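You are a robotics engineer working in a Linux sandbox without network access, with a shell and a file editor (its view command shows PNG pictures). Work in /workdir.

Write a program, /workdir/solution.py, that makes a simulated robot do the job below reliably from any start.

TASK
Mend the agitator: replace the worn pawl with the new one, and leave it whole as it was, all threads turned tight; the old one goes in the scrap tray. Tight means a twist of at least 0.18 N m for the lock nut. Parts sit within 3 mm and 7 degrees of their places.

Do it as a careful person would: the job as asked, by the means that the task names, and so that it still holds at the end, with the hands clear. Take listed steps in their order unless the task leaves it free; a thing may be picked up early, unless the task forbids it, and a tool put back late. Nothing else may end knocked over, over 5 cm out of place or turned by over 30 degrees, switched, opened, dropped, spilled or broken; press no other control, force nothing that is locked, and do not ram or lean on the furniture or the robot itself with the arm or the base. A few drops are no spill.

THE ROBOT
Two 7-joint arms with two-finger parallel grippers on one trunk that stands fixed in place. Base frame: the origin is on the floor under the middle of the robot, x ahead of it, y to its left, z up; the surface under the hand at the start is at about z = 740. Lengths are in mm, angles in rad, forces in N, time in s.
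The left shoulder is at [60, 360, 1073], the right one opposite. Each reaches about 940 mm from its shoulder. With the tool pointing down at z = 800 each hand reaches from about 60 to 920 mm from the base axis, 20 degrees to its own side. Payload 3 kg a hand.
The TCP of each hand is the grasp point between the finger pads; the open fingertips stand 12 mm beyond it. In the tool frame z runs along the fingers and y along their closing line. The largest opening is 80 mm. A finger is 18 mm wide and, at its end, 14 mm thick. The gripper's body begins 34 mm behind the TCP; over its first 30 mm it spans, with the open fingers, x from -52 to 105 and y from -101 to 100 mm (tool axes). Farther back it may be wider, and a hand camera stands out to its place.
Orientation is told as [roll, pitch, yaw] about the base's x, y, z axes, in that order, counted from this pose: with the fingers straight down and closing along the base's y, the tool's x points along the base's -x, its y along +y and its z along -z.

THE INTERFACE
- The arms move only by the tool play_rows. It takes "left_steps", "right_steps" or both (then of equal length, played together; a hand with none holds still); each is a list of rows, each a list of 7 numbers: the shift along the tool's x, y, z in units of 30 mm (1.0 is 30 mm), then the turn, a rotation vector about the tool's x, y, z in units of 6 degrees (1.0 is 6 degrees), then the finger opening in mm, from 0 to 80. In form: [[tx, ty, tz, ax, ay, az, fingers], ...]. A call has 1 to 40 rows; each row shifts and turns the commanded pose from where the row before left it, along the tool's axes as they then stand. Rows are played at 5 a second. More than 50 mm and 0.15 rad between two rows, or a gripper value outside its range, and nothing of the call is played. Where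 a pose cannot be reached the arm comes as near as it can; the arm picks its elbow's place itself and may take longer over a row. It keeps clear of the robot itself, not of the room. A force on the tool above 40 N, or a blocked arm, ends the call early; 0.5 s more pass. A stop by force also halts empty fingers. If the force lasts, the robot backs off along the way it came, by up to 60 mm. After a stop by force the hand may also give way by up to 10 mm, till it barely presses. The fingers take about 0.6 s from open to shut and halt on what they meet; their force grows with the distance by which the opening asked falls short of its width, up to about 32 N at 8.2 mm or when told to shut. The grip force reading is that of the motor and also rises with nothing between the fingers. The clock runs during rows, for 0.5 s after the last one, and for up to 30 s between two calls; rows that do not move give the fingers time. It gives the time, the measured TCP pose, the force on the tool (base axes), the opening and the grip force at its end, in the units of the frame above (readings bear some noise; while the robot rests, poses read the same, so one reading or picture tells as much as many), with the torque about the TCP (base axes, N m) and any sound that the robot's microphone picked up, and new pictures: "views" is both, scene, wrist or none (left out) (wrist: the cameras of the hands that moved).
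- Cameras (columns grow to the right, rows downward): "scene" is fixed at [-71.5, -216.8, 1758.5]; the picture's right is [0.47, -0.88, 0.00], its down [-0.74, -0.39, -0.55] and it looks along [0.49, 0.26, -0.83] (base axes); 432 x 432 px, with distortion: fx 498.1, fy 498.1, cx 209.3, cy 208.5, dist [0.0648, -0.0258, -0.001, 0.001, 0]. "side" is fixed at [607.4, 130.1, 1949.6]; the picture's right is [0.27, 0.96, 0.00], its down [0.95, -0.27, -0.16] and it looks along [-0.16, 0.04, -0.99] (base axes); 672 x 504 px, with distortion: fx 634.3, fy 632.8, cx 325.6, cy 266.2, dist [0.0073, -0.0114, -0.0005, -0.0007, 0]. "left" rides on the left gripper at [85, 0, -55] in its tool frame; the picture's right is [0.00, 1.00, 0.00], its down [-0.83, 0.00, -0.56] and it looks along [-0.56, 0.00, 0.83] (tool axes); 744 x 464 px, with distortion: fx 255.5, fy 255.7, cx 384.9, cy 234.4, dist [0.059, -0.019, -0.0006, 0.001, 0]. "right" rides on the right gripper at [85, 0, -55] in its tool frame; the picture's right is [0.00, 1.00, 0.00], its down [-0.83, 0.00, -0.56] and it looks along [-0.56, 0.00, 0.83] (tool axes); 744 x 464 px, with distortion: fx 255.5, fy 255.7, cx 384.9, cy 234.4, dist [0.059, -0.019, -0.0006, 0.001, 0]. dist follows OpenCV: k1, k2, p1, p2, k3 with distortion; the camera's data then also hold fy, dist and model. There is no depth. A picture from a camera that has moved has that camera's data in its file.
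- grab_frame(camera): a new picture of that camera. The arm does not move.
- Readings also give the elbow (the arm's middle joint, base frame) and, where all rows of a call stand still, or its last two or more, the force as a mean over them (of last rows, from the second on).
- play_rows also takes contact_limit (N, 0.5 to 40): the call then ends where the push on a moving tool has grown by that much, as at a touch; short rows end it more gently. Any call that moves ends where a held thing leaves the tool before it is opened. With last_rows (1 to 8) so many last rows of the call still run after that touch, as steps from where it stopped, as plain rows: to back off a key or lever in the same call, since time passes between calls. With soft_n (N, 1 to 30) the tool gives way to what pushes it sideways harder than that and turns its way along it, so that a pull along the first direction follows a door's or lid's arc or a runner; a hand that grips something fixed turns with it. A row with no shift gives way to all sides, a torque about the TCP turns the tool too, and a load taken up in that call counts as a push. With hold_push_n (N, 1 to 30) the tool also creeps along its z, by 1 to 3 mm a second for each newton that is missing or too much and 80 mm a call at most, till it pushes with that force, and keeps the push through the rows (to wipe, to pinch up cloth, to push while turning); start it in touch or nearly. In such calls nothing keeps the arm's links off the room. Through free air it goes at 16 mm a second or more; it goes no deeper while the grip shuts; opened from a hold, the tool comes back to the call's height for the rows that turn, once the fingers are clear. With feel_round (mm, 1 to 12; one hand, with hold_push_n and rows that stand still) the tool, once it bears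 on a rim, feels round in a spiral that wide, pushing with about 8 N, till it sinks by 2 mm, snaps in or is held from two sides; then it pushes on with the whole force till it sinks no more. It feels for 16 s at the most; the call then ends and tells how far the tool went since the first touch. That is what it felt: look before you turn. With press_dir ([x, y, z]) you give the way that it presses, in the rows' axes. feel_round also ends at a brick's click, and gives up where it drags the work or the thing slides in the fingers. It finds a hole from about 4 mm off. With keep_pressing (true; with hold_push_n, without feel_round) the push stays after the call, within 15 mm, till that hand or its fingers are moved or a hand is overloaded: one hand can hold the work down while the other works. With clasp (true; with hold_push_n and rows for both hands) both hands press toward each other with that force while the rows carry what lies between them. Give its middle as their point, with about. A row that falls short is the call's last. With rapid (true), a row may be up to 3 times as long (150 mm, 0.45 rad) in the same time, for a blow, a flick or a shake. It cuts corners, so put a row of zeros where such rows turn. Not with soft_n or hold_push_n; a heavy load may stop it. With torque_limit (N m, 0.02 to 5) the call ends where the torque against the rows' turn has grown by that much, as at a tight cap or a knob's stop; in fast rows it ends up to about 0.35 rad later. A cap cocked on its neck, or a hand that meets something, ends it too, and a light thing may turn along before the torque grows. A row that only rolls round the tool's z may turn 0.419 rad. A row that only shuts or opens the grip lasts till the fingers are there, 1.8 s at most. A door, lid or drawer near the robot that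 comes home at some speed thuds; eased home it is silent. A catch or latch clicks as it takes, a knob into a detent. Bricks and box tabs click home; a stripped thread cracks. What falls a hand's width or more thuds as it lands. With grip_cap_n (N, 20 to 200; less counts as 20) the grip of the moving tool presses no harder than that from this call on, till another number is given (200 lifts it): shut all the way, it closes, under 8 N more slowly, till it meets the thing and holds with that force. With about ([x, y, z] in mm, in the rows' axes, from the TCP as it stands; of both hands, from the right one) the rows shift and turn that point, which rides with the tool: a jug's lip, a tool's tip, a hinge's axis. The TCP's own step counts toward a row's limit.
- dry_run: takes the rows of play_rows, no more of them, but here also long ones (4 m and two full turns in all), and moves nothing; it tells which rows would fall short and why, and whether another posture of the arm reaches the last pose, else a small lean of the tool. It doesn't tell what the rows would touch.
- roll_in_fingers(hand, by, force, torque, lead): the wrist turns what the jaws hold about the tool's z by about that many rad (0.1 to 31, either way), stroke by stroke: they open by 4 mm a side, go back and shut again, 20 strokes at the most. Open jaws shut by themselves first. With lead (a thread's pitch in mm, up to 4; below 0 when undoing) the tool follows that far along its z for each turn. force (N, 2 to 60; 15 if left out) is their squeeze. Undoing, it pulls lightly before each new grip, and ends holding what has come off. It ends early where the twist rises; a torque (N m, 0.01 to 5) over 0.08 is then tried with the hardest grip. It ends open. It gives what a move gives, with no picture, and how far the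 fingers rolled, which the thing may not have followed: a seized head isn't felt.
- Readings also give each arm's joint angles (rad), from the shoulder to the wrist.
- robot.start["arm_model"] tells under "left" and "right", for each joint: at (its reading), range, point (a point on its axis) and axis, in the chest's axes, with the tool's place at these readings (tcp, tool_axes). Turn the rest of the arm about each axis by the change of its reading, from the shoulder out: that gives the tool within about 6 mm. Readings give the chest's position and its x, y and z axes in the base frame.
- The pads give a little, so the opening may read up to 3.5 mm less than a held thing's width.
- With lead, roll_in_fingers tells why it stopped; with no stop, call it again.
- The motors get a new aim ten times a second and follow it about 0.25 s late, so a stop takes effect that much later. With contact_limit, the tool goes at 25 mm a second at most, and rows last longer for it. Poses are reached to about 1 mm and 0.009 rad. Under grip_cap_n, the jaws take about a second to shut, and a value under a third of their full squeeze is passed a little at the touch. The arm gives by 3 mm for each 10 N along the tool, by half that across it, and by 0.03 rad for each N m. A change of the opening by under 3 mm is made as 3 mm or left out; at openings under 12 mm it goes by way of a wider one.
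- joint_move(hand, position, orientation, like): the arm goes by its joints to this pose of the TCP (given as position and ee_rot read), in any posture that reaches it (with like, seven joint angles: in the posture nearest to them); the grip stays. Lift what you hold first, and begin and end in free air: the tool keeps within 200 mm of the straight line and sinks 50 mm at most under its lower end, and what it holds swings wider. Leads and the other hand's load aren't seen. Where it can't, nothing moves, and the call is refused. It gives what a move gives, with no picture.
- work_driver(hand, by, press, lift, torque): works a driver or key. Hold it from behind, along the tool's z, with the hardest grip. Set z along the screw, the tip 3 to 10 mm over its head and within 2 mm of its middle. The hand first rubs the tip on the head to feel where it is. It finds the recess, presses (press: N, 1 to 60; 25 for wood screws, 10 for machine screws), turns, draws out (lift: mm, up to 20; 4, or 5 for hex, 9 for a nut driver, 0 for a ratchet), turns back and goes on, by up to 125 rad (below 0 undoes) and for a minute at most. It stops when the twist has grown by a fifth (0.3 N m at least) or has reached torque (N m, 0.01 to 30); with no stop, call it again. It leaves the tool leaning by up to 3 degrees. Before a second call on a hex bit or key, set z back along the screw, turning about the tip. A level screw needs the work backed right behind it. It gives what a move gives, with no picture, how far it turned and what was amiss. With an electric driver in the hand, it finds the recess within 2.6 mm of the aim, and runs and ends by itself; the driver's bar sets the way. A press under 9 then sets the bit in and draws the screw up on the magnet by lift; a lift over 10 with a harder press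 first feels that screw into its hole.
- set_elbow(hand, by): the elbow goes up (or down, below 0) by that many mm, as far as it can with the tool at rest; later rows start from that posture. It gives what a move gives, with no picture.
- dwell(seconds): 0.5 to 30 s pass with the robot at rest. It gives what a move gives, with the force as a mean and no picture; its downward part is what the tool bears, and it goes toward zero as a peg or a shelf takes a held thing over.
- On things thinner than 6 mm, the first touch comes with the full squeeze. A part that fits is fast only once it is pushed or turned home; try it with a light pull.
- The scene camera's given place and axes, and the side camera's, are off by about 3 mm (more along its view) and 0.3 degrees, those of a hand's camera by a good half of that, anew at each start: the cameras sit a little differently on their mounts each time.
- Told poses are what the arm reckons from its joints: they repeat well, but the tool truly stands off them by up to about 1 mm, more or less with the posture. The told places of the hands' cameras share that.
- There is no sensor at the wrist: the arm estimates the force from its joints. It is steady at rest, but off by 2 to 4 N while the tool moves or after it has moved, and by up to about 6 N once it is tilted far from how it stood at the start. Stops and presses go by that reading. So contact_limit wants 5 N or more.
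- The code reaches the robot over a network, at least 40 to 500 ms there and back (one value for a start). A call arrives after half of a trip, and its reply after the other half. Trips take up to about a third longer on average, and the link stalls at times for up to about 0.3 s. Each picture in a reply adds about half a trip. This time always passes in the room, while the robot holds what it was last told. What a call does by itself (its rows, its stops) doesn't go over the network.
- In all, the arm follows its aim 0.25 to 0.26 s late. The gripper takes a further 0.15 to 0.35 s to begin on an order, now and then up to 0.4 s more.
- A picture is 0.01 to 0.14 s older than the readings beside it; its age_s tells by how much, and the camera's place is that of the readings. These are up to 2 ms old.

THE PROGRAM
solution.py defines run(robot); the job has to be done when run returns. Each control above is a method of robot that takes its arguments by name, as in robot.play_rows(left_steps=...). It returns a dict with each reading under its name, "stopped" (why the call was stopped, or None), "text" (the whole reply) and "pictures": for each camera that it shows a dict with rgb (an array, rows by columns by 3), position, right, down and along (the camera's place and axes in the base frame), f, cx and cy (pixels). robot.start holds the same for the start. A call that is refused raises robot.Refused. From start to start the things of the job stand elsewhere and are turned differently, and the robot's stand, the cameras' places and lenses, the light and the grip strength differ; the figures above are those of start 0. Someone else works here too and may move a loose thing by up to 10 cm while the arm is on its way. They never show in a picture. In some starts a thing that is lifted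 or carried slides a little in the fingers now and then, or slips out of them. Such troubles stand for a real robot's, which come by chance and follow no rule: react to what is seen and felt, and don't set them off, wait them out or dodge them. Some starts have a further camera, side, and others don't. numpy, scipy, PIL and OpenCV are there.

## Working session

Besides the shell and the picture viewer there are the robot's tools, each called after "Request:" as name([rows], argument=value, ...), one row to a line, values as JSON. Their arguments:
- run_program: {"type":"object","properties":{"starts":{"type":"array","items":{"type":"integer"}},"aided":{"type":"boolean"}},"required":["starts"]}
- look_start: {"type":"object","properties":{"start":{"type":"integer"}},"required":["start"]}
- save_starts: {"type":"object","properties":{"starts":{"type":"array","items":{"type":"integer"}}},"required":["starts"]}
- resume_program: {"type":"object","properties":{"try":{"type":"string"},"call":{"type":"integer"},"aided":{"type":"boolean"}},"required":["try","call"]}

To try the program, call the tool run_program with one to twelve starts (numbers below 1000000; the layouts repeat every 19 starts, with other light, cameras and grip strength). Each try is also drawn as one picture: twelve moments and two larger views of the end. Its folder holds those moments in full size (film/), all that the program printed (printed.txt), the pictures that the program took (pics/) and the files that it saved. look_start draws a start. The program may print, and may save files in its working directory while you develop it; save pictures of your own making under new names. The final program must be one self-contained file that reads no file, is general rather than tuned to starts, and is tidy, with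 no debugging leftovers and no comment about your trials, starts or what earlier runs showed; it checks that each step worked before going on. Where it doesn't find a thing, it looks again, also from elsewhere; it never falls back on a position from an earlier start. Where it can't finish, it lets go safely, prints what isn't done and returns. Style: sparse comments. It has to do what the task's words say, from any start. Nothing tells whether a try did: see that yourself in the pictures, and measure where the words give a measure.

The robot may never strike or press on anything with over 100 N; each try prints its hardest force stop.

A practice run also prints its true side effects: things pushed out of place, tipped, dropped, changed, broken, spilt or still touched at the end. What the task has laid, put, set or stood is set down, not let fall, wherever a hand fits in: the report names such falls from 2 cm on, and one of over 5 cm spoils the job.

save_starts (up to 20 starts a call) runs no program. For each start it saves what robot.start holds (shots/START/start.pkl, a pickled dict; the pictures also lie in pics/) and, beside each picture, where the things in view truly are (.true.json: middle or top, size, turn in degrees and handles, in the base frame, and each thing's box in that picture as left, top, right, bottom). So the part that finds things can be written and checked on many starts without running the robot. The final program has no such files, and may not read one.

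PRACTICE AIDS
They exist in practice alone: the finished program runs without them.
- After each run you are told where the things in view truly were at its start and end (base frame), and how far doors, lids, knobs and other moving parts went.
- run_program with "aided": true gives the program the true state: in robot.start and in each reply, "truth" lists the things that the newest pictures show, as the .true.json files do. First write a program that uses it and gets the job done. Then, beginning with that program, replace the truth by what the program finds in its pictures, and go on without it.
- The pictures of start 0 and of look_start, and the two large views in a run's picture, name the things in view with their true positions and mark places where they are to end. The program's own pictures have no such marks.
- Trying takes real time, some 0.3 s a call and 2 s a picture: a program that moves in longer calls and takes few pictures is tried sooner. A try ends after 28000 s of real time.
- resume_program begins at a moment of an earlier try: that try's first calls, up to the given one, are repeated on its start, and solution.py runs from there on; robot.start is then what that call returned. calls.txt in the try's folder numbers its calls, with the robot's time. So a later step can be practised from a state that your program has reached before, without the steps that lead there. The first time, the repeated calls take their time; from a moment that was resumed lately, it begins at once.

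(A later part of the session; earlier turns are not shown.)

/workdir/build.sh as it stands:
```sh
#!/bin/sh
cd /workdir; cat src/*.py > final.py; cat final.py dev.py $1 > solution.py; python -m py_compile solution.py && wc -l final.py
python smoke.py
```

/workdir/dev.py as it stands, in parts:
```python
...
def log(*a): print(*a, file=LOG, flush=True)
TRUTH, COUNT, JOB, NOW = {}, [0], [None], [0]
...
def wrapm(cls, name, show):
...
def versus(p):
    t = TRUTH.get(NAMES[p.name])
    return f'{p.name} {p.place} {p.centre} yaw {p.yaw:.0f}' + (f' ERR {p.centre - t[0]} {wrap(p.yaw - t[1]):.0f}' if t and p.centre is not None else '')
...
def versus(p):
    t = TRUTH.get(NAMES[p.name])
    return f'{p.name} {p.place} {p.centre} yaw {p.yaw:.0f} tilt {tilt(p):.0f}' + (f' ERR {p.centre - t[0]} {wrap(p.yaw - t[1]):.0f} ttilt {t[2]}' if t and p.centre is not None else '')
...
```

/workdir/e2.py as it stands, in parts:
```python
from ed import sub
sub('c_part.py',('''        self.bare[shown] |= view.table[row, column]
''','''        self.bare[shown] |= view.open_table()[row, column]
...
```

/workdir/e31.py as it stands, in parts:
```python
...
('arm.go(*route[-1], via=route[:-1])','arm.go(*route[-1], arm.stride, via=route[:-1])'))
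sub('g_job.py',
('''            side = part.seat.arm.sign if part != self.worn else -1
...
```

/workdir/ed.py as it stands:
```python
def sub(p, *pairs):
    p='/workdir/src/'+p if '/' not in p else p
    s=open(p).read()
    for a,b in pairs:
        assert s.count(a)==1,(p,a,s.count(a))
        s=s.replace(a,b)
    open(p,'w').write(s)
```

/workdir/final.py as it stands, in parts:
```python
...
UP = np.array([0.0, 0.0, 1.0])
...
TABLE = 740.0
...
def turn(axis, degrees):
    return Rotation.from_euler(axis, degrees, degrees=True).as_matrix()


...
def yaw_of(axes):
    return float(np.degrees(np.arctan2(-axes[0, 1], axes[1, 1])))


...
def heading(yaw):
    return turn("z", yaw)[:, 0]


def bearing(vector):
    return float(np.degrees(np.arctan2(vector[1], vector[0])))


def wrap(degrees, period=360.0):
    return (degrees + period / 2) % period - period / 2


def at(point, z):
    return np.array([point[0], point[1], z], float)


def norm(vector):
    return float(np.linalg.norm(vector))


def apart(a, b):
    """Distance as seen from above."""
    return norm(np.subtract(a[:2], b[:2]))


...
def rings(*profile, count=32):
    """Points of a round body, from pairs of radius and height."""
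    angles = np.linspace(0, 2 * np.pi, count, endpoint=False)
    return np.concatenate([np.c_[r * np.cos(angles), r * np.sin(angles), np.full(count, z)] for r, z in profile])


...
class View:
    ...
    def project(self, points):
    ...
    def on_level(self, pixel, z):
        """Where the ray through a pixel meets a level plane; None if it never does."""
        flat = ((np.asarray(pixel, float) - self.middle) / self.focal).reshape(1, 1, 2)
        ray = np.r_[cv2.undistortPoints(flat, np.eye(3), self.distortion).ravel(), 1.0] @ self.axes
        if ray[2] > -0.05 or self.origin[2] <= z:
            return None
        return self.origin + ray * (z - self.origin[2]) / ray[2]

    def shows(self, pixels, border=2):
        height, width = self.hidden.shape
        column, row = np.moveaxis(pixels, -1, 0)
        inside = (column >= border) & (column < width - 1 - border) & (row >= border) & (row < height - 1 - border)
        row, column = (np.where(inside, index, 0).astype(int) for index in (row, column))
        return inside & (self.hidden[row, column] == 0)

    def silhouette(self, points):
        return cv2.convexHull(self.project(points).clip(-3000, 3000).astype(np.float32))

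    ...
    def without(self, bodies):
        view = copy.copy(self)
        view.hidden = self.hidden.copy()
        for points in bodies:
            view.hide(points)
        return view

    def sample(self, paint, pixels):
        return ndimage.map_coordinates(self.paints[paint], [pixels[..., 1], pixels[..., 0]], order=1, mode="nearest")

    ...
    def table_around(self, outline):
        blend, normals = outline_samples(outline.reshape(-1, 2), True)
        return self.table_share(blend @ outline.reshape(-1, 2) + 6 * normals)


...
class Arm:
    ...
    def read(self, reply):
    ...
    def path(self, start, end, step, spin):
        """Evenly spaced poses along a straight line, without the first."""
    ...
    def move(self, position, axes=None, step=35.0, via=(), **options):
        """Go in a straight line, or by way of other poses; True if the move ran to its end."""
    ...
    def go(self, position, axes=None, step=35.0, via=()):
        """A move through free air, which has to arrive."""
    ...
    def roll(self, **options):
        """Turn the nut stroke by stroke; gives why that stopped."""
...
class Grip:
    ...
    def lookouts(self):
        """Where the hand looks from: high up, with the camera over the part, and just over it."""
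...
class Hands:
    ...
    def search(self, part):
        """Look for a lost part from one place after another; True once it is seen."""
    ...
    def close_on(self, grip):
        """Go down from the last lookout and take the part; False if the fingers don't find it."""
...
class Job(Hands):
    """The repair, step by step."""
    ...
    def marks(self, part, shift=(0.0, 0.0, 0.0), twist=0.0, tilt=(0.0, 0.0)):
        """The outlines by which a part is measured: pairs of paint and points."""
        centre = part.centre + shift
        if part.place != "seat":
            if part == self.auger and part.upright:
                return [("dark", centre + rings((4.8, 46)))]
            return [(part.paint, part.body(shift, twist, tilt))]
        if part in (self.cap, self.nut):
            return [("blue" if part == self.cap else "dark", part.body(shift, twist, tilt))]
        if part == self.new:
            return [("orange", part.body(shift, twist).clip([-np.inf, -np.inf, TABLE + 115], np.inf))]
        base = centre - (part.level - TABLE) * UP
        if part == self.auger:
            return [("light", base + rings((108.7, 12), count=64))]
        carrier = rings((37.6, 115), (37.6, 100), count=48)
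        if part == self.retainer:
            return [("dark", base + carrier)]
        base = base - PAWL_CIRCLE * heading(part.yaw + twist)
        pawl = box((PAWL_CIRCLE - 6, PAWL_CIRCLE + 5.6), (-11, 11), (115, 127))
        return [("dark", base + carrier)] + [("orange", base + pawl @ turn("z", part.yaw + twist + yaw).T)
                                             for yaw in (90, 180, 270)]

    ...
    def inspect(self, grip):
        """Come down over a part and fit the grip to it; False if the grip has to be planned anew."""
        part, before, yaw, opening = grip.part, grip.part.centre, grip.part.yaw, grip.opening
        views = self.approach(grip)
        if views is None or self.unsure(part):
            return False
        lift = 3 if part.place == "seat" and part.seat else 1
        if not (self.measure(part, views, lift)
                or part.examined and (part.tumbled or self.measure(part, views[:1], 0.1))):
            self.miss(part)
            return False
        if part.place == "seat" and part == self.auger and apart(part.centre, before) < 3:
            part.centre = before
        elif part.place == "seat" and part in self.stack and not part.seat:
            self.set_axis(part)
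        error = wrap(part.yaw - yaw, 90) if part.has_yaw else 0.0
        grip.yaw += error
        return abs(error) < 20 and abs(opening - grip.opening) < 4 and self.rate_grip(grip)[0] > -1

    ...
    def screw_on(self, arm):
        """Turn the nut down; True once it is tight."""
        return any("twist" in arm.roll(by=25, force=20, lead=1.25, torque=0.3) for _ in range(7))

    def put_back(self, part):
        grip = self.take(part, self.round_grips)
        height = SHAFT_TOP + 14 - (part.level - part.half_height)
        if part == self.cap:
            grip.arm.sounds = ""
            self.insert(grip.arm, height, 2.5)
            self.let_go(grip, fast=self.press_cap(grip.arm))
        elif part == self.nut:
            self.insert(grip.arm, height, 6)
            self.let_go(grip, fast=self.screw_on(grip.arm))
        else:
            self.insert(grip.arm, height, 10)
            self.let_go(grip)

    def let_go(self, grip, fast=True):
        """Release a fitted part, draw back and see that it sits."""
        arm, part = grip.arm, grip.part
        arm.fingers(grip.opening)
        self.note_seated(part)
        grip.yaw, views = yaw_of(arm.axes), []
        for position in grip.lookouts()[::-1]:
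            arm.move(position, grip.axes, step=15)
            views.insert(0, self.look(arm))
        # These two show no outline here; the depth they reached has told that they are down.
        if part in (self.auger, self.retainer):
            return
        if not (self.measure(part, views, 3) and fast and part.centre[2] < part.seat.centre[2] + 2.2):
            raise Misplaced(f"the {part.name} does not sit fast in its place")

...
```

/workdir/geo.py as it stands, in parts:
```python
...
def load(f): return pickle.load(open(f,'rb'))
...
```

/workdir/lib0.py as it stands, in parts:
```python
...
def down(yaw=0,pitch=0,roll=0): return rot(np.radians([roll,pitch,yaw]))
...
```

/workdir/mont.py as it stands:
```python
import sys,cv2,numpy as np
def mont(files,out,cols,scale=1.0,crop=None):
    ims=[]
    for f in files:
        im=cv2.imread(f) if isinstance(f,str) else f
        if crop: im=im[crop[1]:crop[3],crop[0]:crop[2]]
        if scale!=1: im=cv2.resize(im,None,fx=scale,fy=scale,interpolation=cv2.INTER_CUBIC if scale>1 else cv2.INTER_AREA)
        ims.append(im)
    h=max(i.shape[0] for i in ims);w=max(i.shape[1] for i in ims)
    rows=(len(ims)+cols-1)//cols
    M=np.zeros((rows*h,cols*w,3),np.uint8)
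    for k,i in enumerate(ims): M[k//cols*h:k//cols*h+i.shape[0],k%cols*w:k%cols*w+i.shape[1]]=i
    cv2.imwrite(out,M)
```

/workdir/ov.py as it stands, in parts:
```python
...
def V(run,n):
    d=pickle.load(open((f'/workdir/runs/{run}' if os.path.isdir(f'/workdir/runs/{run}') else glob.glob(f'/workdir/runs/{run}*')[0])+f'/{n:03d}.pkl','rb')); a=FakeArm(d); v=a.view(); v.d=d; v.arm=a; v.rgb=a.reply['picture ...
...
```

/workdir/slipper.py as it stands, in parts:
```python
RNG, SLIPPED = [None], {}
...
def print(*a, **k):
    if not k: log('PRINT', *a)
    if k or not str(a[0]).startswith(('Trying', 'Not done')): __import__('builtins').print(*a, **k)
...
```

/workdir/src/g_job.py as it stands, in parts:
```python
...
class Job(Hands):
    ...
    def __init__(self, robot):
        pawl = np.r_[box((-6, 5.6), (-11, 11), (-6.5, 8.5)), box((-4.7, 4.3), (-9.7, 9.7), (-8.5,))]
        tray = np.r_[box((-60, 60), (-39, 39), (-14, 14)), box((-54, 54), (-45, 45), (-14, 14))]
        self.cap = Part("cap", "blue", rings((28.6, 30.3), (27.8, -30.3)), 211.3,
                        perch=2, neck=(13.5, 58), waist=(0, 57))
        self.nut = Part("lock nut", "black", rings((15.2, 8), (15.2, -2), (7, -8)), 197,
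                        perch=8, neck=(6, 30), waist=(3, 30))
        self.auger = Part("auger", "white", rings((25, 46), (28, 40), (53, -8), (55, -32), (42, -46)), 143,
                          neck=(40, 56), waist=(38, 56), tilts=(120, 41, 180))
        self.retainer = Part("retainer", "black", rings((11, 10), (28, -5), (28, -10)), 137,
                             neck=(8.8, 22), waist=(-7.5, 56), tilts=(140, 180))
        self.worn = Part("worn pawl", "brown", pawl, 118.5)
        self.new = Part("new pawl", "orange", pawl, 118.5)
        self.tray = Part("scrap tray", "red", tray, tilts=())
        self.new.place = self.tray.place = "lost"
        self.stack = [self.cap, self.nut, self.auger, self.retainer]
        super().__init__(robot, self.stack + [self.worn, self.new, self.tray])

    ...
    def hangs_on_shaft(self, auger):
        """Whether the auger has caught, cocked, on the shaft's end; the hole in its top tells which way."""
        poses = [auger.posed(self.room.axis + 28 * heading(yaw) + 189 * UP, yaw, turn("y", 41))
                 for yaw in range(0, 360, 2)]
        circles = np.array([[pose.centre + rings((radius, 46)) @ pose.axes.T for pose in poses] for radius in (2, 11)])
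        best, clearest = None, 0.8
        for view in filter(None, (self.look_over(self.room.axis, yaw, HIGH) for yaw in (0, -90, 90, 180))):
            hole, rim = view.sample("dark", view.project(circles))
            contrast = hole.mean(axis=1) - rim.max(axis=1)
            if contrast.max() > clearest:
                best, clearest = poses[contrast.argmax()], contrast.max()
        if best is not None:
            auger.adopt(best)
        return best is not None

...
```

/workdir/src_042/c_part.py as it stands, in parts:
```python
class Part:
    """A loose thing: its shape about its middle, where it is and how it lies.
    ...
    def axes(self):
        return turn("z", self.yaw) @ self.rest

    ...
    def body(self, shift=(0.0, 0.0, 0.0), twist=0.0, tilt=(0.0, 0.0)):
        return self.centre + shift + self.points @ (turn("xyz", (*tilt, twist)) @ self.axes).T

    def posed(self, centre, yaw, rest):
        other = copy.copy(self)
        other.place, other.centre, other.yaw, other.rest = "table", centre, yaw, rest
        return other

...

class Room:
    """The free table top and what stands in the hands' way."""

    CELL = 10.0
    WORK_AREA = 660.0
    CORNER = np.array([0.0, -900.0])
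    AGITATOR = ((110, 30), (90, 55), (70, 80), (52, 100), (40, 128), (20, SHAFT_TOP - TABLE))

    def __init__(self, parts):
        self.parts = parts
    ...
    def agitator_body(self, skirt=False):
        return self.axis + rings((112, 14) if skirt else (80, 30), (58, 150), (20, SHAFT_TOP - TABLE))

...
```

```bash
cd /workdir && cat > tab1.py <<'E'
from ov import *
cases=pickle.load(open('tabcases.pkl','rb'))
import re
def fan(radii,angles):
    return np.array([[r*heading(a)+2.5*UP for r in radii for a in angles]])[0]
ON=fan((51,53.5),(-1.5,-4,-8)); OFF=np.r_[fan((52,54),(1.5,4)),fan((59,),(-1,-5))]
YAWS=np.arange(360.)
T=Rotation.from_euler('z',YAWS[:,None],degrees=True).as_matrix()
def scores(v,c,paint):
    on,off=(v.project(c+P@T.transpose(0,2,1)) for P in (ON,OFF))
    s=v.sample(paint,on).min(axis=1)-v.sample(paint,off).max(axis=1)
    return np.where(v.shows(on).all(axis=1)&v.shows(off).all(axis=1),s,-1)
if __name__=='__main__':
  res=[]
  for run,ns,place,match in cases:
    if match<.45: continue
    row=[run,ns,place]
    vs=[V(run,n) for n in ns]
    c,y,tl=vs[-1].d['truth']['agitator auger']
    nxt=V(run,ns[-1]+1).d['parts']['auger'] if os.path.exists(f'runs/{run}/{ns[-1]+1:03d}.pkl') else None
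    m=re.search(r'measure pics \[%s\] match \S+ auger \w+ \[(.*?)\]'%', '.join(map(str,ns)),open(f'runs/{run}/log.txt').read())
    est=np.array(m.group(1).split(),float)
    if norm(est-c)>5: continue
    for paint in ('white','light'):
        s=np.array([scores(v,est,paint) for v in vs]).max(axis=0)
        err=wrap(YAWS-(y+180))
        row+=[(round(float(wrap(s.argmax()-(y+180)))),round(s.max(),2),round(s[np.abs(err)>7].max(),2))]
    row+=[round(float(wrap(y+90-yaw_of(vs[-1].d['R']))))]
    res.append(row)
  pickle.dump(res,open('tab1.pkl','wb'))
  for place in ('seat','table'):
    for k,paint in ((3,'white'),(4,'light')):
        a=np.array([r[k] for r in res if r[2]==place])
        print(place,paint,len(a),'err pct',np.percentile(a[:,0],[0,5,50,95,100]),'best',np.percentile(a[:,1],[0,2,10,50]),'false',np.percentile(a[:,2],[50,90,98,100]))
  for r in res:
    if abs(r[3][0])>3 or r[3][1]<.25 or r[3][2]>.2: print(r)
E
time python3 tab1.py 2>&1 | cut -c1-170 | head -60
```

```text
seat white 143 err pct [0.  0.1 2.  2.9 3. ] best [0.4  0.51 0.7  0.84] false [0.11 0.2  0.3  0.52]
seat light 143 err pct [-1.  0.  1.  1.  2.] best [0.35 0.37 0.4  0.47] false [0.08 0.15 0.19 0.23]
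table white 118 err pct [-5.  0.  0.  1.  1.] best [0.78 0.8  0.85 0.93] false [0.05 0.13 0.28 0.34]
table light 118 err pct [-5.  0.  0.  1.  1.] best [0.31 0.41 0.47 0.56] false [0.11 0.19 0.23 0.25]
['033_start71', [43, 44], 'table', (0, np.float32(0.81), np.float32(0.28)), (0, np.float32(0.5), np.float32(0.13)), -75]
['033_start73', [12, 13], 'seat', (2, np.float32(0.7), np.float32(0.21)), (0, np.float32(0.45), np.float32(0.12)), 0]
['035_start96', [15, 16], 'seat', (1, np.float32(0.85), np.float32(0.22)), (0, np.float32(0.49), np.float32(0.19)), 0]
['035_start96', [44, 45], 'seat', (1, np.float32(0.91), np.float32(0.22)), (0, np.float32(0.47), np.float32(0.13)), 0]
['036_start1', [12, 13], 'seat', (2, np.float32(0.84), np.float32(0.23)), (1, np.float32(0.41), np.float32(0.12)), 0]
['036_start1', [25, 26], 'seat', (3, np.float32(0.81), np.float32(0.3)), (1, np.float32(0.41), np.float32(0.12)), 0]
['036_start13', [24, 25], 'seat', (2, np.float32(0.86), np.float32(0.52)), (1, np.float32(0.46), np.float32(0.14)), 0]
['036_start13', [106, 107, 108], 'table', (-5, np.float32(0.88), np.float32(0.29)), (-5, np.float32(0.55), np.float32(0.1)), -87]
['036_start13', [110, 111], 'table', (0, np.float32(0.89), np.float32(0.28)), (0, np.float32(0.56), np.float32(0.09)), -103]
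['037_start1', [12, 13], 'seat', (2, np.float32(0.84), np.float32(0.27)), (1, np.float32(0.4), np.float32(0.1)), 0]
['037_start1', [29, 30], 'seat', (2, np.float32(0.75), np.float32(0.28)), (1, np.float32(0.38), np.float32(0.1)), 0]
['037_start106', [12, 13], 'seat', (1, np.float32(0.8), np.float32(0.33)), (0, np.float32(0.41), np.float32(0.15)), 0]
['039_start119', [12, 13], 'seat', (2, np.float32(0.96), np.float32(0.25)), (0, np.float32(0.41), np.float32(0.13)), 0]
['040_start61755', [12, 13], 'seat', (1, np.float32(0.9), np.float32(0.27)), (0, np.float32(0.47), np.float32(0.1)), 0]
['040_start83607', [12, 13], 'seat', (0, np.float32(0.91), np.float32(0.25)), (-1, np.float32(0.46), np.float32(0.05)), 0]
['045_start232', [12, 13], 'seat', (1, np.float32(0.87), np.float32(0.45)), (1, np.float32(0.47), np.float32(0.19)), 0]
['045_start232', [50, 51], 'table', (1, np.float32(0.85), np.float32(0.34)), (1, np.float32(0.46), np.float32(0.19)), 5]
['048_start273', [12, 13], 'seat', (1, np.float32(0.88), np.float32(0.21)), (0, np.float32(0.46), np.float32(0.08)), 0]
real	0m27.787s
user	0m23.906s
sys	0m0.722s
```

```bash
cd /workdir && python3 - <<'E'
import glob,re,numpy as np
rows=[]
for f in sorted(glob.glob('runs/0[34]*/log.txt')):
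    if f[5:8]<'033': continue
    t=open(f).read()
    r=re.findall(r"roll \[\s*\S+\s+\S+\s+(\S+?)\s*\].*'by': 25.*fingers rolled: (\S+)",t)
    if not r: continue
    a=t.split("put_back DONE  ['auger']")
    if len(a)<2: continue
    b=re.findall(r'truth agitator auger \[.*?\] (\S+)',a[0]); c=re.findall(r'truth agitator auger \[.*?\] (\S+)',a[1])
    d=float(c[-1])-float(b[-1]) if b and c else 0
    rows.append((float(r[-1][0]),len(r),sum(float(x[1]) for x in r),d,f[5:-8]))
z=np.array([r[0] for r in rows]); print(len(z),np.percentile(z,[0,5,25,50,75,95,100]))
print('total',np.percentile([r[2] for r in rows],[0,5,50,95,100]))
for r in sorted(rows)[:10]: print(r)
print([r for r in rows if abs(r[3])>1])
E
grep -h "'by': 25" runs/048_start270/log.txt | sed -E 's/ q\[[^]]*\]//' | cut -c1-400
```

```text
110 [940.9   941.88  943.2   943.8   944.875 946.2   948.   ]
total [37.437  37.7241 38.231  38.5826 38.904 ]
(940.9, 3, 38.327999999999996, -22.0, '041_start778')
(941.4, 3, 37.926, 0, '041_start764')
(941.5, 3, 38.153, 6.0, '040_start95008')
(941.6, 3, 38.275, 2.0, '044_start211')
(941.7, 3, 38.31, 206.0, '041_start770')
(941.7, 3, 38.624, 0.0, '034_start88')
(942.1, 3, 38.432, 3.0, '033_start72')
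(942.1, 3, 38.868, 0.0, '036_start14')
(942.2, 3, 37.787, 1.0, '044_start216')
(942.2, 3, 37.908, 5.0, '040_start58904')
[(943.1, 3, 38.449999999999996, 2.0, '033_start68'), (942.1, 3, 38.432, 3.0, '033_start72'), (943.7, 3, 37.786, -2.0, '034_start84'), (945.2, 3, 37.786, 2.0, '035_start97'), (943.2, 3, 38.31, 2.0, '035_start98'), (944.8, 3, 38.275, -2.0, '038_start102'), (942.2, 3, 37.908, 5.0, '040_start58904'), (941.5, 3, 38.153, 6.0, '040_start95008'), (941.7, 3, 38.31, 206.0, '041_start770'), (940.9, 3, 38.327999999999996, -22.0, '041_start778'), (941.6, 3, 38.275, 2.0, '044_start211'), (943.7, 3, 38.432, 4.0, '048_start267')]
  #423 963s l roll [610.3 210.  946.8] y149 l0 w45.2 F[1.1 0.7 0.7] {'by': 25, 'force': 20, 'lead': 1.25, 'torque': 0.3} fingers rolled: 19.373 | strokes: 7
  #424 1027s l roll [609.8 210.3 943.5] y149 l1 w45.6 F[0.4 0.5 0. ] {'by': 25, 'force': 20, 'lead': 1.25, 'torque': 0.3} fingers rolled: 15.708 | strokes: 6
  #425 1055s l roll [610.1 210.2 942.5] y180 l0 w44.2 F[-0.4 -0.4  1.3] {'by': 25, 'force': 20, 'lead': 1.25, 'torque': 0.3} fingers rolled: 2.827 | strokes: 3 | stopped: the twist at the wrist rose to the torque asked for
```

```bash
cd /workdir && rm -rf src_049 && cp -r src src_049 && cat > e33.py <<'E'
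from ed import sub
sub('c_part.py', ('''class Room:
''', '''class Auger(Part):
    """The auger. The hole in its top tells it from other white things, the end of its flight how it is turned."""

    flight_end = None

    def sightings(self, view, level=TABLE):
        return super().sightings(view, level) + ([] if self.tumbled else self.sightings_by_hole(view))

    def sightings_by_hole(self, view):
        spots = cv2.morphologyEx(view.paints["dark"], cv2.MORPH_TOPHAT, np.ones((35, 35), np.uint8)) > 0.7
        pixels = cv2.connectedComponentsWithStats(spots.astype(np.uint8))[3][1:]
        found = []
        for pixel in pixels[view.shows(pixels)]:
            top = view.on_level(pixel, TABLE + 92)
            if top is not None and self.hole_contrast(view, top, np.eye(3)) > 0.6:
                trial = self.posed(top - 46 * UP, self.yaw, self.rests[0])
                if (view.sample("white", view.project(trial.centre + 0.7 * self.points)).mean() > 0.85
                        and view.table_around(view.silhouette(trial.body())) > 0.35):
                    found.append(trial)
        return found

    @staticmethod
    def hole_contrast(view, top, axes):
        hole, rim = view.sample("dark", view.project([top + rings((radius, 0)) @ axes.T for radius in (2, 11)]))
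        return hole.mean() - rim.max()

    def read_yaw(self, views):
        """Look all round for the flight's upper end, a white corner that stands out from the rest."""
        spots = [*product((51, 53.5), (-1.5, -4, -8)), *product((52, 54), (1.5, 4)), *product((59,), (-1, -5))]
        radii, angles = np.array(spots).T
        angles = np.radians(angles + np.arange(360)[:, None])
        points = self.centre + np.dstack([radii * np.cos(angles), radii * np.sin(angles), np.full(angles.shape, 2.5)])
        contrast = np.zeros(360)
        for view in views:
            pixels = view.project(points)
            white = view.sample("white", pixels) + view.sample("light", pixels)
            step = white[:, :6].min(axis=1) - white[:, 6:].max(axis=1)
            contrast = np.maximum(contrast, step * view.shows(pixels).all(axis=1))
        if contrast.max() > 0.75:
            if self.flight_end is None:
                self.flight_end = contrast.argmax() - self.yaw
            self.yaw = wrap(contrast.argmax() - self.flight_end)


class Room:
'''))
sub('g_job.py',
('''        self.auger = Part("auger", "white", rings((25, 46), (28, 40), (53, -8), (55, -32), (42, -46)), 143,
                          neck=(40, 56), waist=(38, 56), tilts=(120, 41, 180))
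''', '''        self.auger = Auger("auger", "white", rings((25, 46), (28, 40), (53, -8), (55, -32), (42, -46)), 143,
                           neck=(40, 56), waist=(38, 56), tilts=(120, 41, 180))
'''),
('''        circles = np.array([[pose.centre + rings((radius, 46)) @ pose.axes.T for pose in poses] for radius in (2, 11)])
''', ''),
('''            hole, rim = view.sample("dark", view.project(circles))
            contrast = hole.mean(axis=1) - rim.max(axis=1)
''', '''            contrast = np.array([auger.hole_contrast(view, pose.centre + 46 * pose.axes[:, 2], pose.axes)
                                 for pose in poses])
'''))
E
python3 e33.py && ./build.sh && cat > hole0.py <<'E'
from ov import *
import time
from multiprocessing import Pool
def one(run):
    out=[]
    for f in sorted(glob.glob(f'runs/{run}/*.pkl')):
        n=int(f[-7:-4]); v=V(run,n)
        if v.d['axis'] is None or 'agitator auger' not in v.d['truth']: continue
        place=v.d['parts']['auger'][0]
        if place not in ('table','lost'): continue
        a=Auger("auger", "white", rings((25, 46), (28, 40), (53, -8), (55, -32), (42, -46)), 143)
        room=Room([]); room.axis=v.d['axis']; w=v.without([room.agitator_body()])
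        t=time.process_time(); hs=a.sightings_by_hole(w); t=time.process_time()-t
        bs=Part.sightings(a,w)
        c,y,tl=v.d['truth']['agitator auger']
        out.append((run,n,tl,[(round(apart(h.centre,c)),round(norm(h.centre-w.origin))) for h in hs],[round(apart(h.centre,c)) for h in bs],t))
    return out
runs=[os.path.basename(r) for r in sorted(glob.glob('runs/03[679]*')+glob.glob('runs/04[0145678]*')) if os.path.exists(r+'/log.txt')]
with Pool(4) as p: res=sum(p.map(one,runs),[])
print(len(res),'cpu',np.percentile([r[5] for r in res],[50,99]))
up=[r for r in res if r[2]<3]
print('blob hits',sum(bool(r[4]) for r in up),'hole hits',sum(bool(r[3]) for r in up),'hole only',sum(bool(r[3]) and not r[4] for r in up))
print('err',np.percentile([h[0] for r in up for h in r[3]],[50,90,99,100]))
for r in res:
    if any(h[0]>12 for h in r[3]) or r[3] and r[2]>3: print(r[:5])
print([r[1:5] for r in res if r[0]=='048_start270' and 43<=r[1]<=49])
E
nproc; time python3 hole0.py 2>&1 | tail -30 | cut -c1-260
```

```text
1881 final.py
smoke ok, first call joint_move
2
3378 cpu [0.01 0.02]
blob hits 556 hole hits 367 hole only 18
err [1. 2. 4. 5.]
('036_start1', 28, 180, [(11, 268)], [])
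('036_start1', 31, 180, [(15, 290)], [])
('036_start1', 32, 180, [(15, 290)], [])
('036_start1', 37, 180, [(15, 289)], [])
('036_start1', 38, 180, [(16, 289)], [])
('036_start1', 51, 180, [(11, 287)], [])
('036_start1', 62, 180, [(16, 273)], [])
('036_start1', 65, 180, [(12, 286)], [])
('036_start1', 66, 180, [(18, 294)], [])
('036_start1', 94, 180, [(16, 291)], [])
('036_start1', 105, 180, [(16, 291)], [])
('036_start1', 111, 180, [(15, 290)], [])
('036_start1', 117, 180, [(15, 290)], [])
('036_start1', 128, 180, [(16, 272)], [])
('036_start1', 131, 180, [(12, 286)], [])
('036_start1', 132, 180, [(18, 294)], [])
('036_start1', 145, 180, [(12, 286)], [])
('036_start1', 174, 180, [(16, 291)], [])
('037_start109', 28, 41, [(99, 414)], [])
('037_start109', 31, 41, [(84, 400)], [])
('037_start3', 25, 39, [(85, 408)], [])
('037_start9', 25, 41, [(79, 404)], [])
('037_start9', 28, 41, [(102, 417)], [])
[(43, 0, [(1, 240)], [1]), (44, 0, [(1, 185)], []), (45, 0, [(2, 217)], []), (46, 0, [(1, 328)], []), (47, 0, [(1, 314)], []), (48, 0, [(1, 299)], []), (49, 0, [], [])]
real	2m0.317s
user	3m40.971s
sys	0m10.288s
```

```bash
cd /workdir && cat > e34.py <<'E'
from ed import sub
sub('g_job.py',
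('''        error = wrap(part.yaw - yaw, 90) if part.has_yaw else 0.0
''', '''        if part == self.auger and part.upright:
            part.read_yaw(views)
        error = wrap(part.yaw - yaw, 90 if part.has_yaw else 360)
'''),
('''        """Turn the nut down; True once it is tight."""
        return any("twist" in arm.roll(by=25, force=20, lead=1.25, torque=0.3) for _ in range(7))
''', '''        """Turn the nut down, with the fingertips kept off the auger; True once it is tight."""
        for _ in range(7):
            if "twist" in arm.roll(by=25, force=20, lead=1.25, torque=0.3):
                return True
            arm.move(at(arm.aim, max(arm.aim[2], self.nut.level + 10)))
        return False

    def turn_back(self, grip):
        """Turn the seated auger till it faces as it did."""
        arm, auger = grip.arm, grip.part
        for _ in range(8):
            error = wrap(auger.seat.yaw - auger.yaw)
            if abs(error) < 3.5:
                return
            grip.yaw = yaw_of(auger.seat.axes) - np.clip(error, -40, 40)
            arm.go(grip.lookouts()[-1], grip.axes)
            if self.close_on(grip):
                arm.move(arm.aim, auger.seat.axes, torque_limit=0.4)
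                self.let_go(grip)
        print("Not done: turn the auger back to face as it did.")
'''),
('''            self.insert(grip.arm, height, 10)
            self.let_go(grip)
''', '''            self.insert(grip.arm, height, 10)
            self.let_go(grip)
        if part == self.auger:
            self.turn_back(grip)
'''),
('''        # These two show no outline here; the depth they reached has told that they are down.
''', '''        if part == self.auger:
            part.yaw = bearing(arm.axes @ arm.load_axes[:, 0])
            part.read_yaw(views)
        # These two show no outline here; the depth they reached has told that they are down.
'''))
E
python3 e34.py && cat >> dev.py <<'E'
wrapm(Auger, 'read_yaw', lambda s, a, r: f'pics {[getattr(v,"number",0) for v in a[0]]} end {s.flight_end} ' + versus(s))
wrapm(Job, 'turn_back', lambda s, a, r: f'DONE t={NOW[0]} ' + versus(s.auger))
E
cp plan.py plan_all.py
cat > plan.py <<'E'
CHANCE={'auger':.75}; SEED=7
_ins = Job.insert
def insert(s, arm, height, slack):
    part = arm.load
    _ins(s, arm, height, slack)
    if part == s.auger and RNG[0].random() < .7:
        d = RNG[0].uniform(-35, 35); log('TWIST', d)
        arm.move(arm.aim, turn('z', d) @ arm.aim_axes)
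        if RNG[0].random() < .5: arm.load_axes = arm.aim_axes.T @ turn('z', -d) @ arm.aim_axes @ arm.load_axes; log('HIDDEN')
Job.insert = insert
E
./build.sh "slipper.py plan.py"; awk 'length>120' final.py | wc -l
```

```text
1906 final.py
smoke ok, first call joint_move
0
```

Request:
run_program(starts=[316,317,318,319,320,321,322,323], aided=true)

```text
start 316: the program ran to its end; ended at 731 s after 249 calls; force stops 0; side effects: none; picture: runs/050_start316/film.png
truly, at the start (base frame, mm): new pawl middle [400.0, 72.0, 748.0], turned -169.0 degrees; agitator auger middle [560.0, 110.0, 883.0], turned -90.0 degrees; softener cap middle [560.0, 110.0, 952.0], turned -90.0 degrees; scrap tray top [561.0, -195.0, 744.0], turned -99.0 degrees; leaflet middle [804.0, 517.0, 873.0], turned -107.0 degrees
truly, at the end (base frame, mm): new pawl middle [534.0, 110.0, 858.0], turned 179.0 degrees; agitator auger middle [559.0, 110.0, 883.0], turned -91.0 degrees; softener cap middle [560.0, 110.0, 952.0], turned -90.0 degrees; worn pawl middle [559.0, -198.0, 752.0], turned 180.0 degrees; scrap tray top [562.0, -195.0, 744.0], turned -99.0 degrees
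The agitator is mended.

start 317: the program ran to its end; ended at 961 s after 343 calls; force stops 0; side effects: ag pawl worn on the floor; picture: runs/050_start317/film.png
truly, at the start (base frame, mm): new pawl middle [672.0, -68.0, 748.0], turned 157.0 degrees; agitator auger middle [660.0, 260.0, 883.0], turned -90.0 degrees; softener cap middle [660.0, 260.0, 952.0], turned -90.0 degrees; scrap tray top [609.0, 76.0, 744.0], turned -169.0 degrees
truly, at the end (base frame, mm): new pawl middle [672.0, -68.0, 748.0], turned 157.0 degrees; ratchet pawl middle [660.0, 234.0, 858.0], turned -90.0 degrees; ratchet pawl middle [686.0, 260.0, 858.0], turned 0.0 degrees; ratchet pawl middle [660.0, 286.0, 858.0], turned 90.0 degrees; pawl retainer middle [661.0, 480.0, 750.0], turned -60.0 degrees; agitator auger middle [757.0, 738.0, 784.0], turned 160.0 degrees; lock nut middle [514.0, 541.0, 748.0], turned -36.0 degrees; softener cap middle [561.0, 613.0, 770.0], turned 25.0 degrees; scrap tray top [609.0, 76.0, 744.0], turned -169.0 degrees
Stopped: the worn pawl could not be found.

start 318: the program ran to its end; ended at 902 s after 418 calls; force stops 0; side effects: none; picture: runs/050_start318/film.png
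truly, at the start (base frame, mm): new pawl middle [400.0, 110.0, 748.0], turned 127.0 degrees; agitator auger middle [560.0, 110.0, 883.0], turned -90.0 degrees; softener cap middle [560.0, 110.0, 952.0], turned -90.0 degrees; scrap tray top [493.0, -198.0, 744.0], turned -52.0 degrees
truly, at the end (base frame, mm): new pawl middle [534.0, 110.0, 858.0], turned 180.0 degrees; ratchet pawl middle [560.0, 84.0, 858.0], turned -90.0 degrees; ratchet pawl middle [586.0, 110.0, 858.0], turned 0.0 degrees; ratchet pawl middle [560.0, 136.0, 858.0], turned 90.0 degrees; pawl retainer middle [559.0, 110.0, 877.0], turned -90.0 degrees; agitator auger middle [644.0, 263.0, 785.0], turned 177.0 degrees; lock nut middle [499.0, 463.0, 748.0], turned -24.0 degrees; softener cap middle [565.0, 440.0, 770.0], turned -97.0 degrees; worn pawl middle [491.0, -200.0, 752.0], turned -120.0 degrees; scrap tray top [493.0, -198.0, 744.0], turned -52.0 degrees
Stopped: the auger could not be gripped.

start 319: the program ran to its end; ended at 731 s after 269 calls; force stops 0; side effects: none; picture: runs/050_start319/film.png
truly, at the start (base frame, mm): new pawl middle [580.0, -94.0, 748.0], turned -115.0 degrees; agitator auger middle [660.0, 210.0, 883.0], turned -90.0 degrees; softener cap middle [660.0, 210.0, 952.0], turned -90.0 degrees; scrap tray top [678.0, -56.0, 744.0], turned -81.0 degrees
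truly, at the end (base frame, mm): new pawl middle [580.0, -94.0, 748.0], turned -115.0 degrees; agitator auger middle [660.0, 210.0, 883.0], turned -90.0 degrees; lock nut middle [840.0, 390.0, 748.0], turned 18.0 degrees; softener cap middle [629.0, 450.0, 770.0], turned -90.0 degrees; scrap tray top [678.0, -56.0, 744.0], turned -81.0 degrees
Stopped: the lock nut could not be found.

start 320: the program ran to its end; ended at 1362 s after 495 calls; force stops 1, the hardest at 40 N; side effects: none; picture: runs/050_start320/film.png
truly, at the start (base frame, mm): new pawl middle [423.0, -4.0, 748.0], turned 131.0 degrees; agitator auger middle [510.0, 160.0, 883.0], turned -90.0 degrees; softener cap middle [510.0, 160.0, 952.0], turned -90.0 degrees; scrap tray top [479.0, -151.0, 744.0], turned -11.0 degrees; scrap tray middle [479.0, -151.0, 754.0], turned -11.0 degrees
truly, at the end (base frame, mm): new pawl middle [484.0, 161.0, 858.0], turned 179.0 degrees; agitator auger middle [509.0, 160.0, 883.0], turned -92.0 degrees; softener cap middle [510.0, 160.0, 952.0], turned -97.0 degrees; worn pawl middle [482.0, -153.0, 752.0], turned -100.0 degrees; scrap tray top [479.0, -151.0, 744.0], turned -11.0 degrees
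The agitator is mended.

start 321: the program ran to its end; ended at 1285 s after 494 calls; force stops 0; side effects: none; picture: runs/050_start321/film.png
truly, at the start (base frame, mm): new pawl middle [338.0, -19.0, 748.0], turned -95.0 degrees; agitator auger middle [510.0, 160.0, 883.0], turned -90.0 degrees; softener cap middle [510.0, 160.0, 952.0], turned -90.0 degrees; scrap tray top [515.0, -64.0, 744.0], turned -170.0 degrees; agitator base middle [510.0, 160.0, 847.0], turned -90.0 degrees
truly, at the end (base frame, mm): new pawl middle [484.0, 160.0, 858.0], turned 180.0 degrees; agitator auger middle [509.0, 160.0, 883.0], turned -91.0 degrees; softener cap middle [510.0, 160.0, 952.0], turned -90.0 degrees; worn pawl middle [517.0, -71.0, 752.0], turned -79.0 degrees; scrap tray top [515.0, -64.0, 744.0], turned -170.0 degrees
The agitator is mended.

start 322: the program ran to its end; ended at 1042 s after 421 calls; force stops 0; side effects: none; picture: runs/050_start322/film.png
truly, at the start (base frame, mm): new pawl middle [602.0, -135.0, 748.0], turned -130.0 degrees; agitator auger middle [660.0, 110.0, 883.0], turned -90.0 degrees; softener cap middle [660.0, 110.0, 952.0], turned -90.0 degrees; scrap tray top [772.0, -157.0, 744.0], turned -64.0 degrees
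truly, at the end (base frame, mm): new pawl middle [634.0, 110.0, 858.0], turned -179.0 degrees; agitator auger middle [660.0, 109.0, 883.0], turned -89.0 degrees; softener cap middle [660.0, 110.0, 952.0], turned -90.0 degrees; worn pawl middle [771.0, -159.0, 752.0], turned -160.0 degrees; scrap tray top [772.0, -157.0, 744.0], turned -64.0 degrees
The agitator is mended.

start 323: the program ran to its end; ended at 1094 s after 391 calls; force stops 0; side effects: none; picture: runs/050_start323/film.png
truly, at the start (base frame, mm): new pawl middle [351.0, -161.0, 748.0], turned -77.0 degrees; agitator auger middle [460.0, 110.0, 883.0], turned -90.0 degrees; softener cap middle [460.0, 110.0, 952.0], turned -90.0 degrees; scrap tray top [649.0, -119.0, 744.0], turned -112.0 degrees; leaflet middle [741.0, 348.0, 873.0], turned -98.0 degrees
truly, at the end (base frame, mm): new pawl middle [433.0, 109.0, 858.0], turned 180.0 degrees; agitator auger middle [460.0, 110.0, 883.0], turned -70.0 degrees; softener cap middle [460.0, 110.0, 952.0], turned -94.0 degrees; worn pawl middle [646.0, -117.0, 752.0], turned 159.0 degrees; scrap tray top [649.0, -119.0, 744.0], turned -112.0 degrees
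The agitator is mended.
```

```bash
cd /workdir && for s in 316 320 321 322 323; do echo "== $s"; grep -E "read_yaw|turn_back|TOSS|TWIST|HIDDEN|PRINT Try" runs/050_start$s/log.txt | sed -E 's/\[[-0-9. ]*\] yaw/yaw/; s/ERR \[[^]]*\]/ERR/; s/\([0-9.]*cpu\)//; s/\* read_yaw pics//; s/ auger//; s/tilt 0 //; s/ttilt 0//' | cut -c1-90; done
```

```text
== 316
 [12, 13] end 91.0 seat yaw 0 ERR 90  
 [35, 36] end 91.0 table yaw 0 ERR 90  
TWIST 34.77313426062467
 [38, 37] end 91.0 seat yaw 35 ERR 90  
 [40, 39] end 91.0 seat yaw 0 ERR 90  
* turn_back DONE t=493.5 seat yaw 0 ERR 90  
== 320
 [12, 13] end 91.0 seat yaw 0 ERR 90  
TOSS h=[ -0.   0. 162.] t=296
PRINT Trying again: the slipped out of the fingers.
 [29, 30] end 91.0 seat yaw 1 ERR 90  
 [55, 56] end 91.0 table yaw 0 ERR 90  
TOSS h=[-42.  82. 275.] t=782
PRINT Trying again: the slipped out of the fingers.
 [89, 90] end 91.0 table yaw -15 ERR 90  
 [92, 93] end 91.0 table yaw -14 ERR 91  
TWIST 34.47892382841444
 [95, 94] end 91.0 seat yaw 35 ERR 92  
 [97, 96] end 91.0 seat yaw 0 ERR 91  
* turn_back DONE t=1100.0 seat yaw 0 ERR 91  
== 321
 [12, 13] end 91.0 seat yaw 0 ERR 90  
TOSS h=[ -0.  -0. 209.] t=294
PRINT Trying again: the slipped out of the fingers.
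 [29, 30] end 91.0 seat yaw 1 ERR 91  
TOSS h=[-12.  94. 273.] t=461
PRINT Trying again: the slipped out of the fingers.
 [46, 47] end 91.0 seat yaw 0 ERR 90  
PRINT Trying again: the new pawl slipped out of the fingers.
 [81, 82] end 91.0 table yaw 0 ERR 89  
TWIST -32.40439506137376
 [84, 83] end 91.0 seat yaw -31 ERR 91  
 [86, 85] end 91.0 seat yaw 0 ERR 91  
* turn_back DONE t=1042.9 seat yaw 0 ERR 91  
== 322
 [12, 13] end 91.0 seat yaw 0 ERR 90  
TOSS h=[ -0.  -0. 240.] t=278
PRINT Trying again: the slipped out of the fingers.
 [29, 30] end 91.0 seat yaw 0 ERR 90  
 [52, 53] end 91.0 table yaw 0 ERR 90  
TWIST 21.94424560005644
TOSS h=[  1.  -0. 143.] t=630
PRINT Trying again: the slipped out of the fingers.
 [69, 70] end 91.0 seat yaw 3 ERR 89  
TWIST -23.663885731494602
 [72, 71] end 91.0 seat yaw -23 ERR 90  
 [74, 73] end 91.0 seat yaw 0 ERR 89  
* turn_back DONE t=803.5 seat yaw 0 ERR 89  
== 323
 [13, 14] end 91.0 seat yaw 0 ERR 90  
TOSS h=[-51. 179. 122.] t=309
PRINT Trying again: the slipped out of the fingers.
 [48, 49] end 91.0 table yaw -84 ERR 47  
TOSS h=[  0.   1. 273.] t=633
PRINT Trying again: the slipped out of the fingers.
 [63, 64] end 91.0 seat yaw 0 ERR 47  
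TWIST -24.165241165156022
HIDDEN
 [66, 65] end 91.0 seat yaw -0 ERR 71  
* turn_back DONE t=828.9 seat yaw -0 ERR 71  
```

```bash
cd /workdir && echo == 319; grep -E "^\*|^!!|truth lock|PRINT" runs/050_start319/log.txt | awk '/take_off DONE.*cap/{f=1} f' | cut -c1-140 | head -24; echo == 317; grep -B7 -A2 -m1 "worn pawl slipped" runs/050_start317/log.txt | sed -E 's/ q\[[^]]*\]//' | cut -c1-200
```

```text
== 319
* take_off DONE  ['cap'] t=53.4 (0.7cpu)
      truth lock nut [660.0, 210.0, 937.0] -90.0 0
* measure pics [9, 10] match 1.00 lock nut seat [660.1 210.2 935.6] yaw -0 tilt 0 ERR [ 0.1  0.2 -1.4] 90 ttilt 0 (0.0cpu)
* inspect True left yaw -0 lean 0 lock nut seat [660.1 210.2 935.6] yaw -0 tilt 0 ERR [ 0.1  0.2 -1.4] 90 ttilt 0 (0.2cpu)
* close_on True [0.5 0.  6.2] (0.0cpu)
!! travel Dropped the lock nut slipped out of the fingers
!! put_on_table Dropped the lock nut slipped out of the fingers
!! take_off Dropped the lock nut slipped out of the fingers
PRINT Trying again: the lock nut slipped out of the fingers.
      truth lock nut [840.0, 390.0, 748.0] 18.0 180
* track lock nut table [835.8 389.3 748. ] yaw -0 tilt 0 ERR [-4.2 -0.7  0. ] -18 ttilt 180
* search DONE True ['lock nut'] t=269.5 (0.2cpu)
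* examine False tumbled True pic 12 lock nut table [840.6 390.9 748. ] yaw -0 tilt 0 ERR [0.6 0.9 0. ] -18 ttilt 180 (0.7cpu)
* miss DONE  ['lock nut'] t=276.8 (0.0cpu)
* examine False tumbled True pic 12 lock nut lost [840.6 390.9 748. ] yaw -0 tilt 0 ERR [0.6 0.9 0. ] -18 ttilt 180 (0.5cpu)
* search DONE False ['lock nut'] t=365.9 (2.2cpu)
* recover DONE  [] t=365.9 (3.6cpu)
* measure pics [22, 23] match 0.09 lock nut seat [660.1 210.2 943.6] yaw -0 tilt 0 ERR [-179.9 -179.8  195.6] -18 ttilt 180 (0.0cpu)
* miss DONE  ['lock nut'] t=376.1 (0.0cpu)
* inspect False left yaw -0 lean 0 lock nut seat [660.1 210.2 943.6] yaw -0 tilt 0 ERR [-179.9 -179.8  195.6] -18 ttilt 180 (0.2cpu)
* measure pics [24, 25] match 0.06 lock nut seat [660.1 210.2 943.6] yaw -0 tilt 0 ERR [-179.9 -179.8  195.6] -18 ttilt 180 (0.0cpu)
* miss DONE  ['lock nut'] t=381.9 (0.0cpu)
* inspect False left yaw -0 lean 0 lock nut lost [660.1 210.2 943.6] yaw -0 tilt 0 ERR [-179.9 -179.8  195.6] -18 ttilt 180 (0.2cpu)
* search DONE False ['lock nut'] t=483.3 (2.4cpu)
== 317
  #104 388s r play [631.  260.2 880.1] y-0 l-35 w38.1 F[-0.5  0.9  2.9]  
  #105 389s r play [631.4 260.5 871.8] y-0 l-35 w38.1 F[-0.9  1.5  2.1] {'contact_limit': 6} 
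  #106 391s r play [631.3 260.8 872.3] y-0 l-35 w21.0 F[-0.6  1.4  3.3]  
* close_on True [ 5.6 -0.  12.6] (0.0cpu)
  #107 394s r play [631.2 260.3 891.5] y-0 l-35 w21.0 F[0.1 1.5 2.5]  
~ route worn pawl True hazard 42 n 24 top 150 skirt 8 mid [-125. -101.   49.] off 1.0/1.7 fore 67 cpu 0.1
  #109 397s r play [583.4 237.5 882.3] y12 l-33 w0.0 F[0.6 2.2 2.6]  heard: thud | stopped in row 7 (right hand): the held thing left the tool; the commanded pose is now the measured one
!! travel Dropped the worn pawl slipped out of the fingers
!! lay_in_tray Dropped the worn pawl slipped out of the fingers
!! scrap_worn Dropped the worn pawl slipped out of the fingers
```

```bash
cd /workdir && grep -E "^\*|^!!|truth agitator auger|TOSS" runs/050_start318/log.txt | awk '/TOSS/{f=1} f' | sed -E 's/\([0-9.]*cpu\)//' | cut -c1-130 | tail -14; python3 - <<'E'
from ov import *
import glob
n=len(glob.glob('runs/050_start318/*.pkl'))
ims=[]
for run,k in (('050_start319',11),('050_start319',12),('050_start323',48),('050_start323',49),('050_start318',n-1),('050_start318',n)):
    im=V(run,k).rgb[:,:,::-1].copy(); cv2.putText(im,f'{run[-3:]} {k}',(6,26),0,.9,(0,255,255),2); ims.append(im)
mont(ims,'m_auger.png',2,.8)
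E
```

```text
!! put_on_table Dropped the cap slipped out of the fingers
!! put_back Dropped the cap slipped out of the fingers
* track cap table [564.1 440.1 770.3] yaw 0 tilt 0 ERR [-0.9  0.1  0.3] 97 ttilt 0
* track lock nut table [499.3 462.5 748. ] yaw -100 tilt 0 ERR [ 0.3 -0.5  0. ] -76 ttilt 0
* search DONE True ['cap'] t=886.4 
* measure pics [90, 91] match 0.99 cap table [564.6 439.6 769.4] yaw 0 tilt 0 ERR [-0.4 -0.4 -0.6] 97 ttilt 0 
* measure pics [90, 91] match 0.66 cap table [564.2 439.7 772.4] yaw 0 tilt 180 ERR [-0.8 -0.3  2.4] 97 ttilt 0 
* measure pics [90, 91] match 0.19 cap table [567.5 440.2 768.6] yaw 260 tilt 90 ERR [ 2.5  0.2 -1.4] -3 ttilt 0 
* shows_socket False pic 90 cap table [564.6 439.6 769.4] yaw 0 tilt 0 ERR [-0.4 -0.4 -0.6] 97 ttilt 0 
* examine True tumbled False pic 91 cap table [564.6 439.6 769.4] yaw 0 tilt 0 ERR [-0.4 -0.4 -0.6] 97 ttilt 0 
* recover DONE  [] t=894.4 
* nudge DONE False ['auger'] t=894.4 
!! put_back Failed the auger could not be gripped
* withdraw DONE  [] t=901.6 
```

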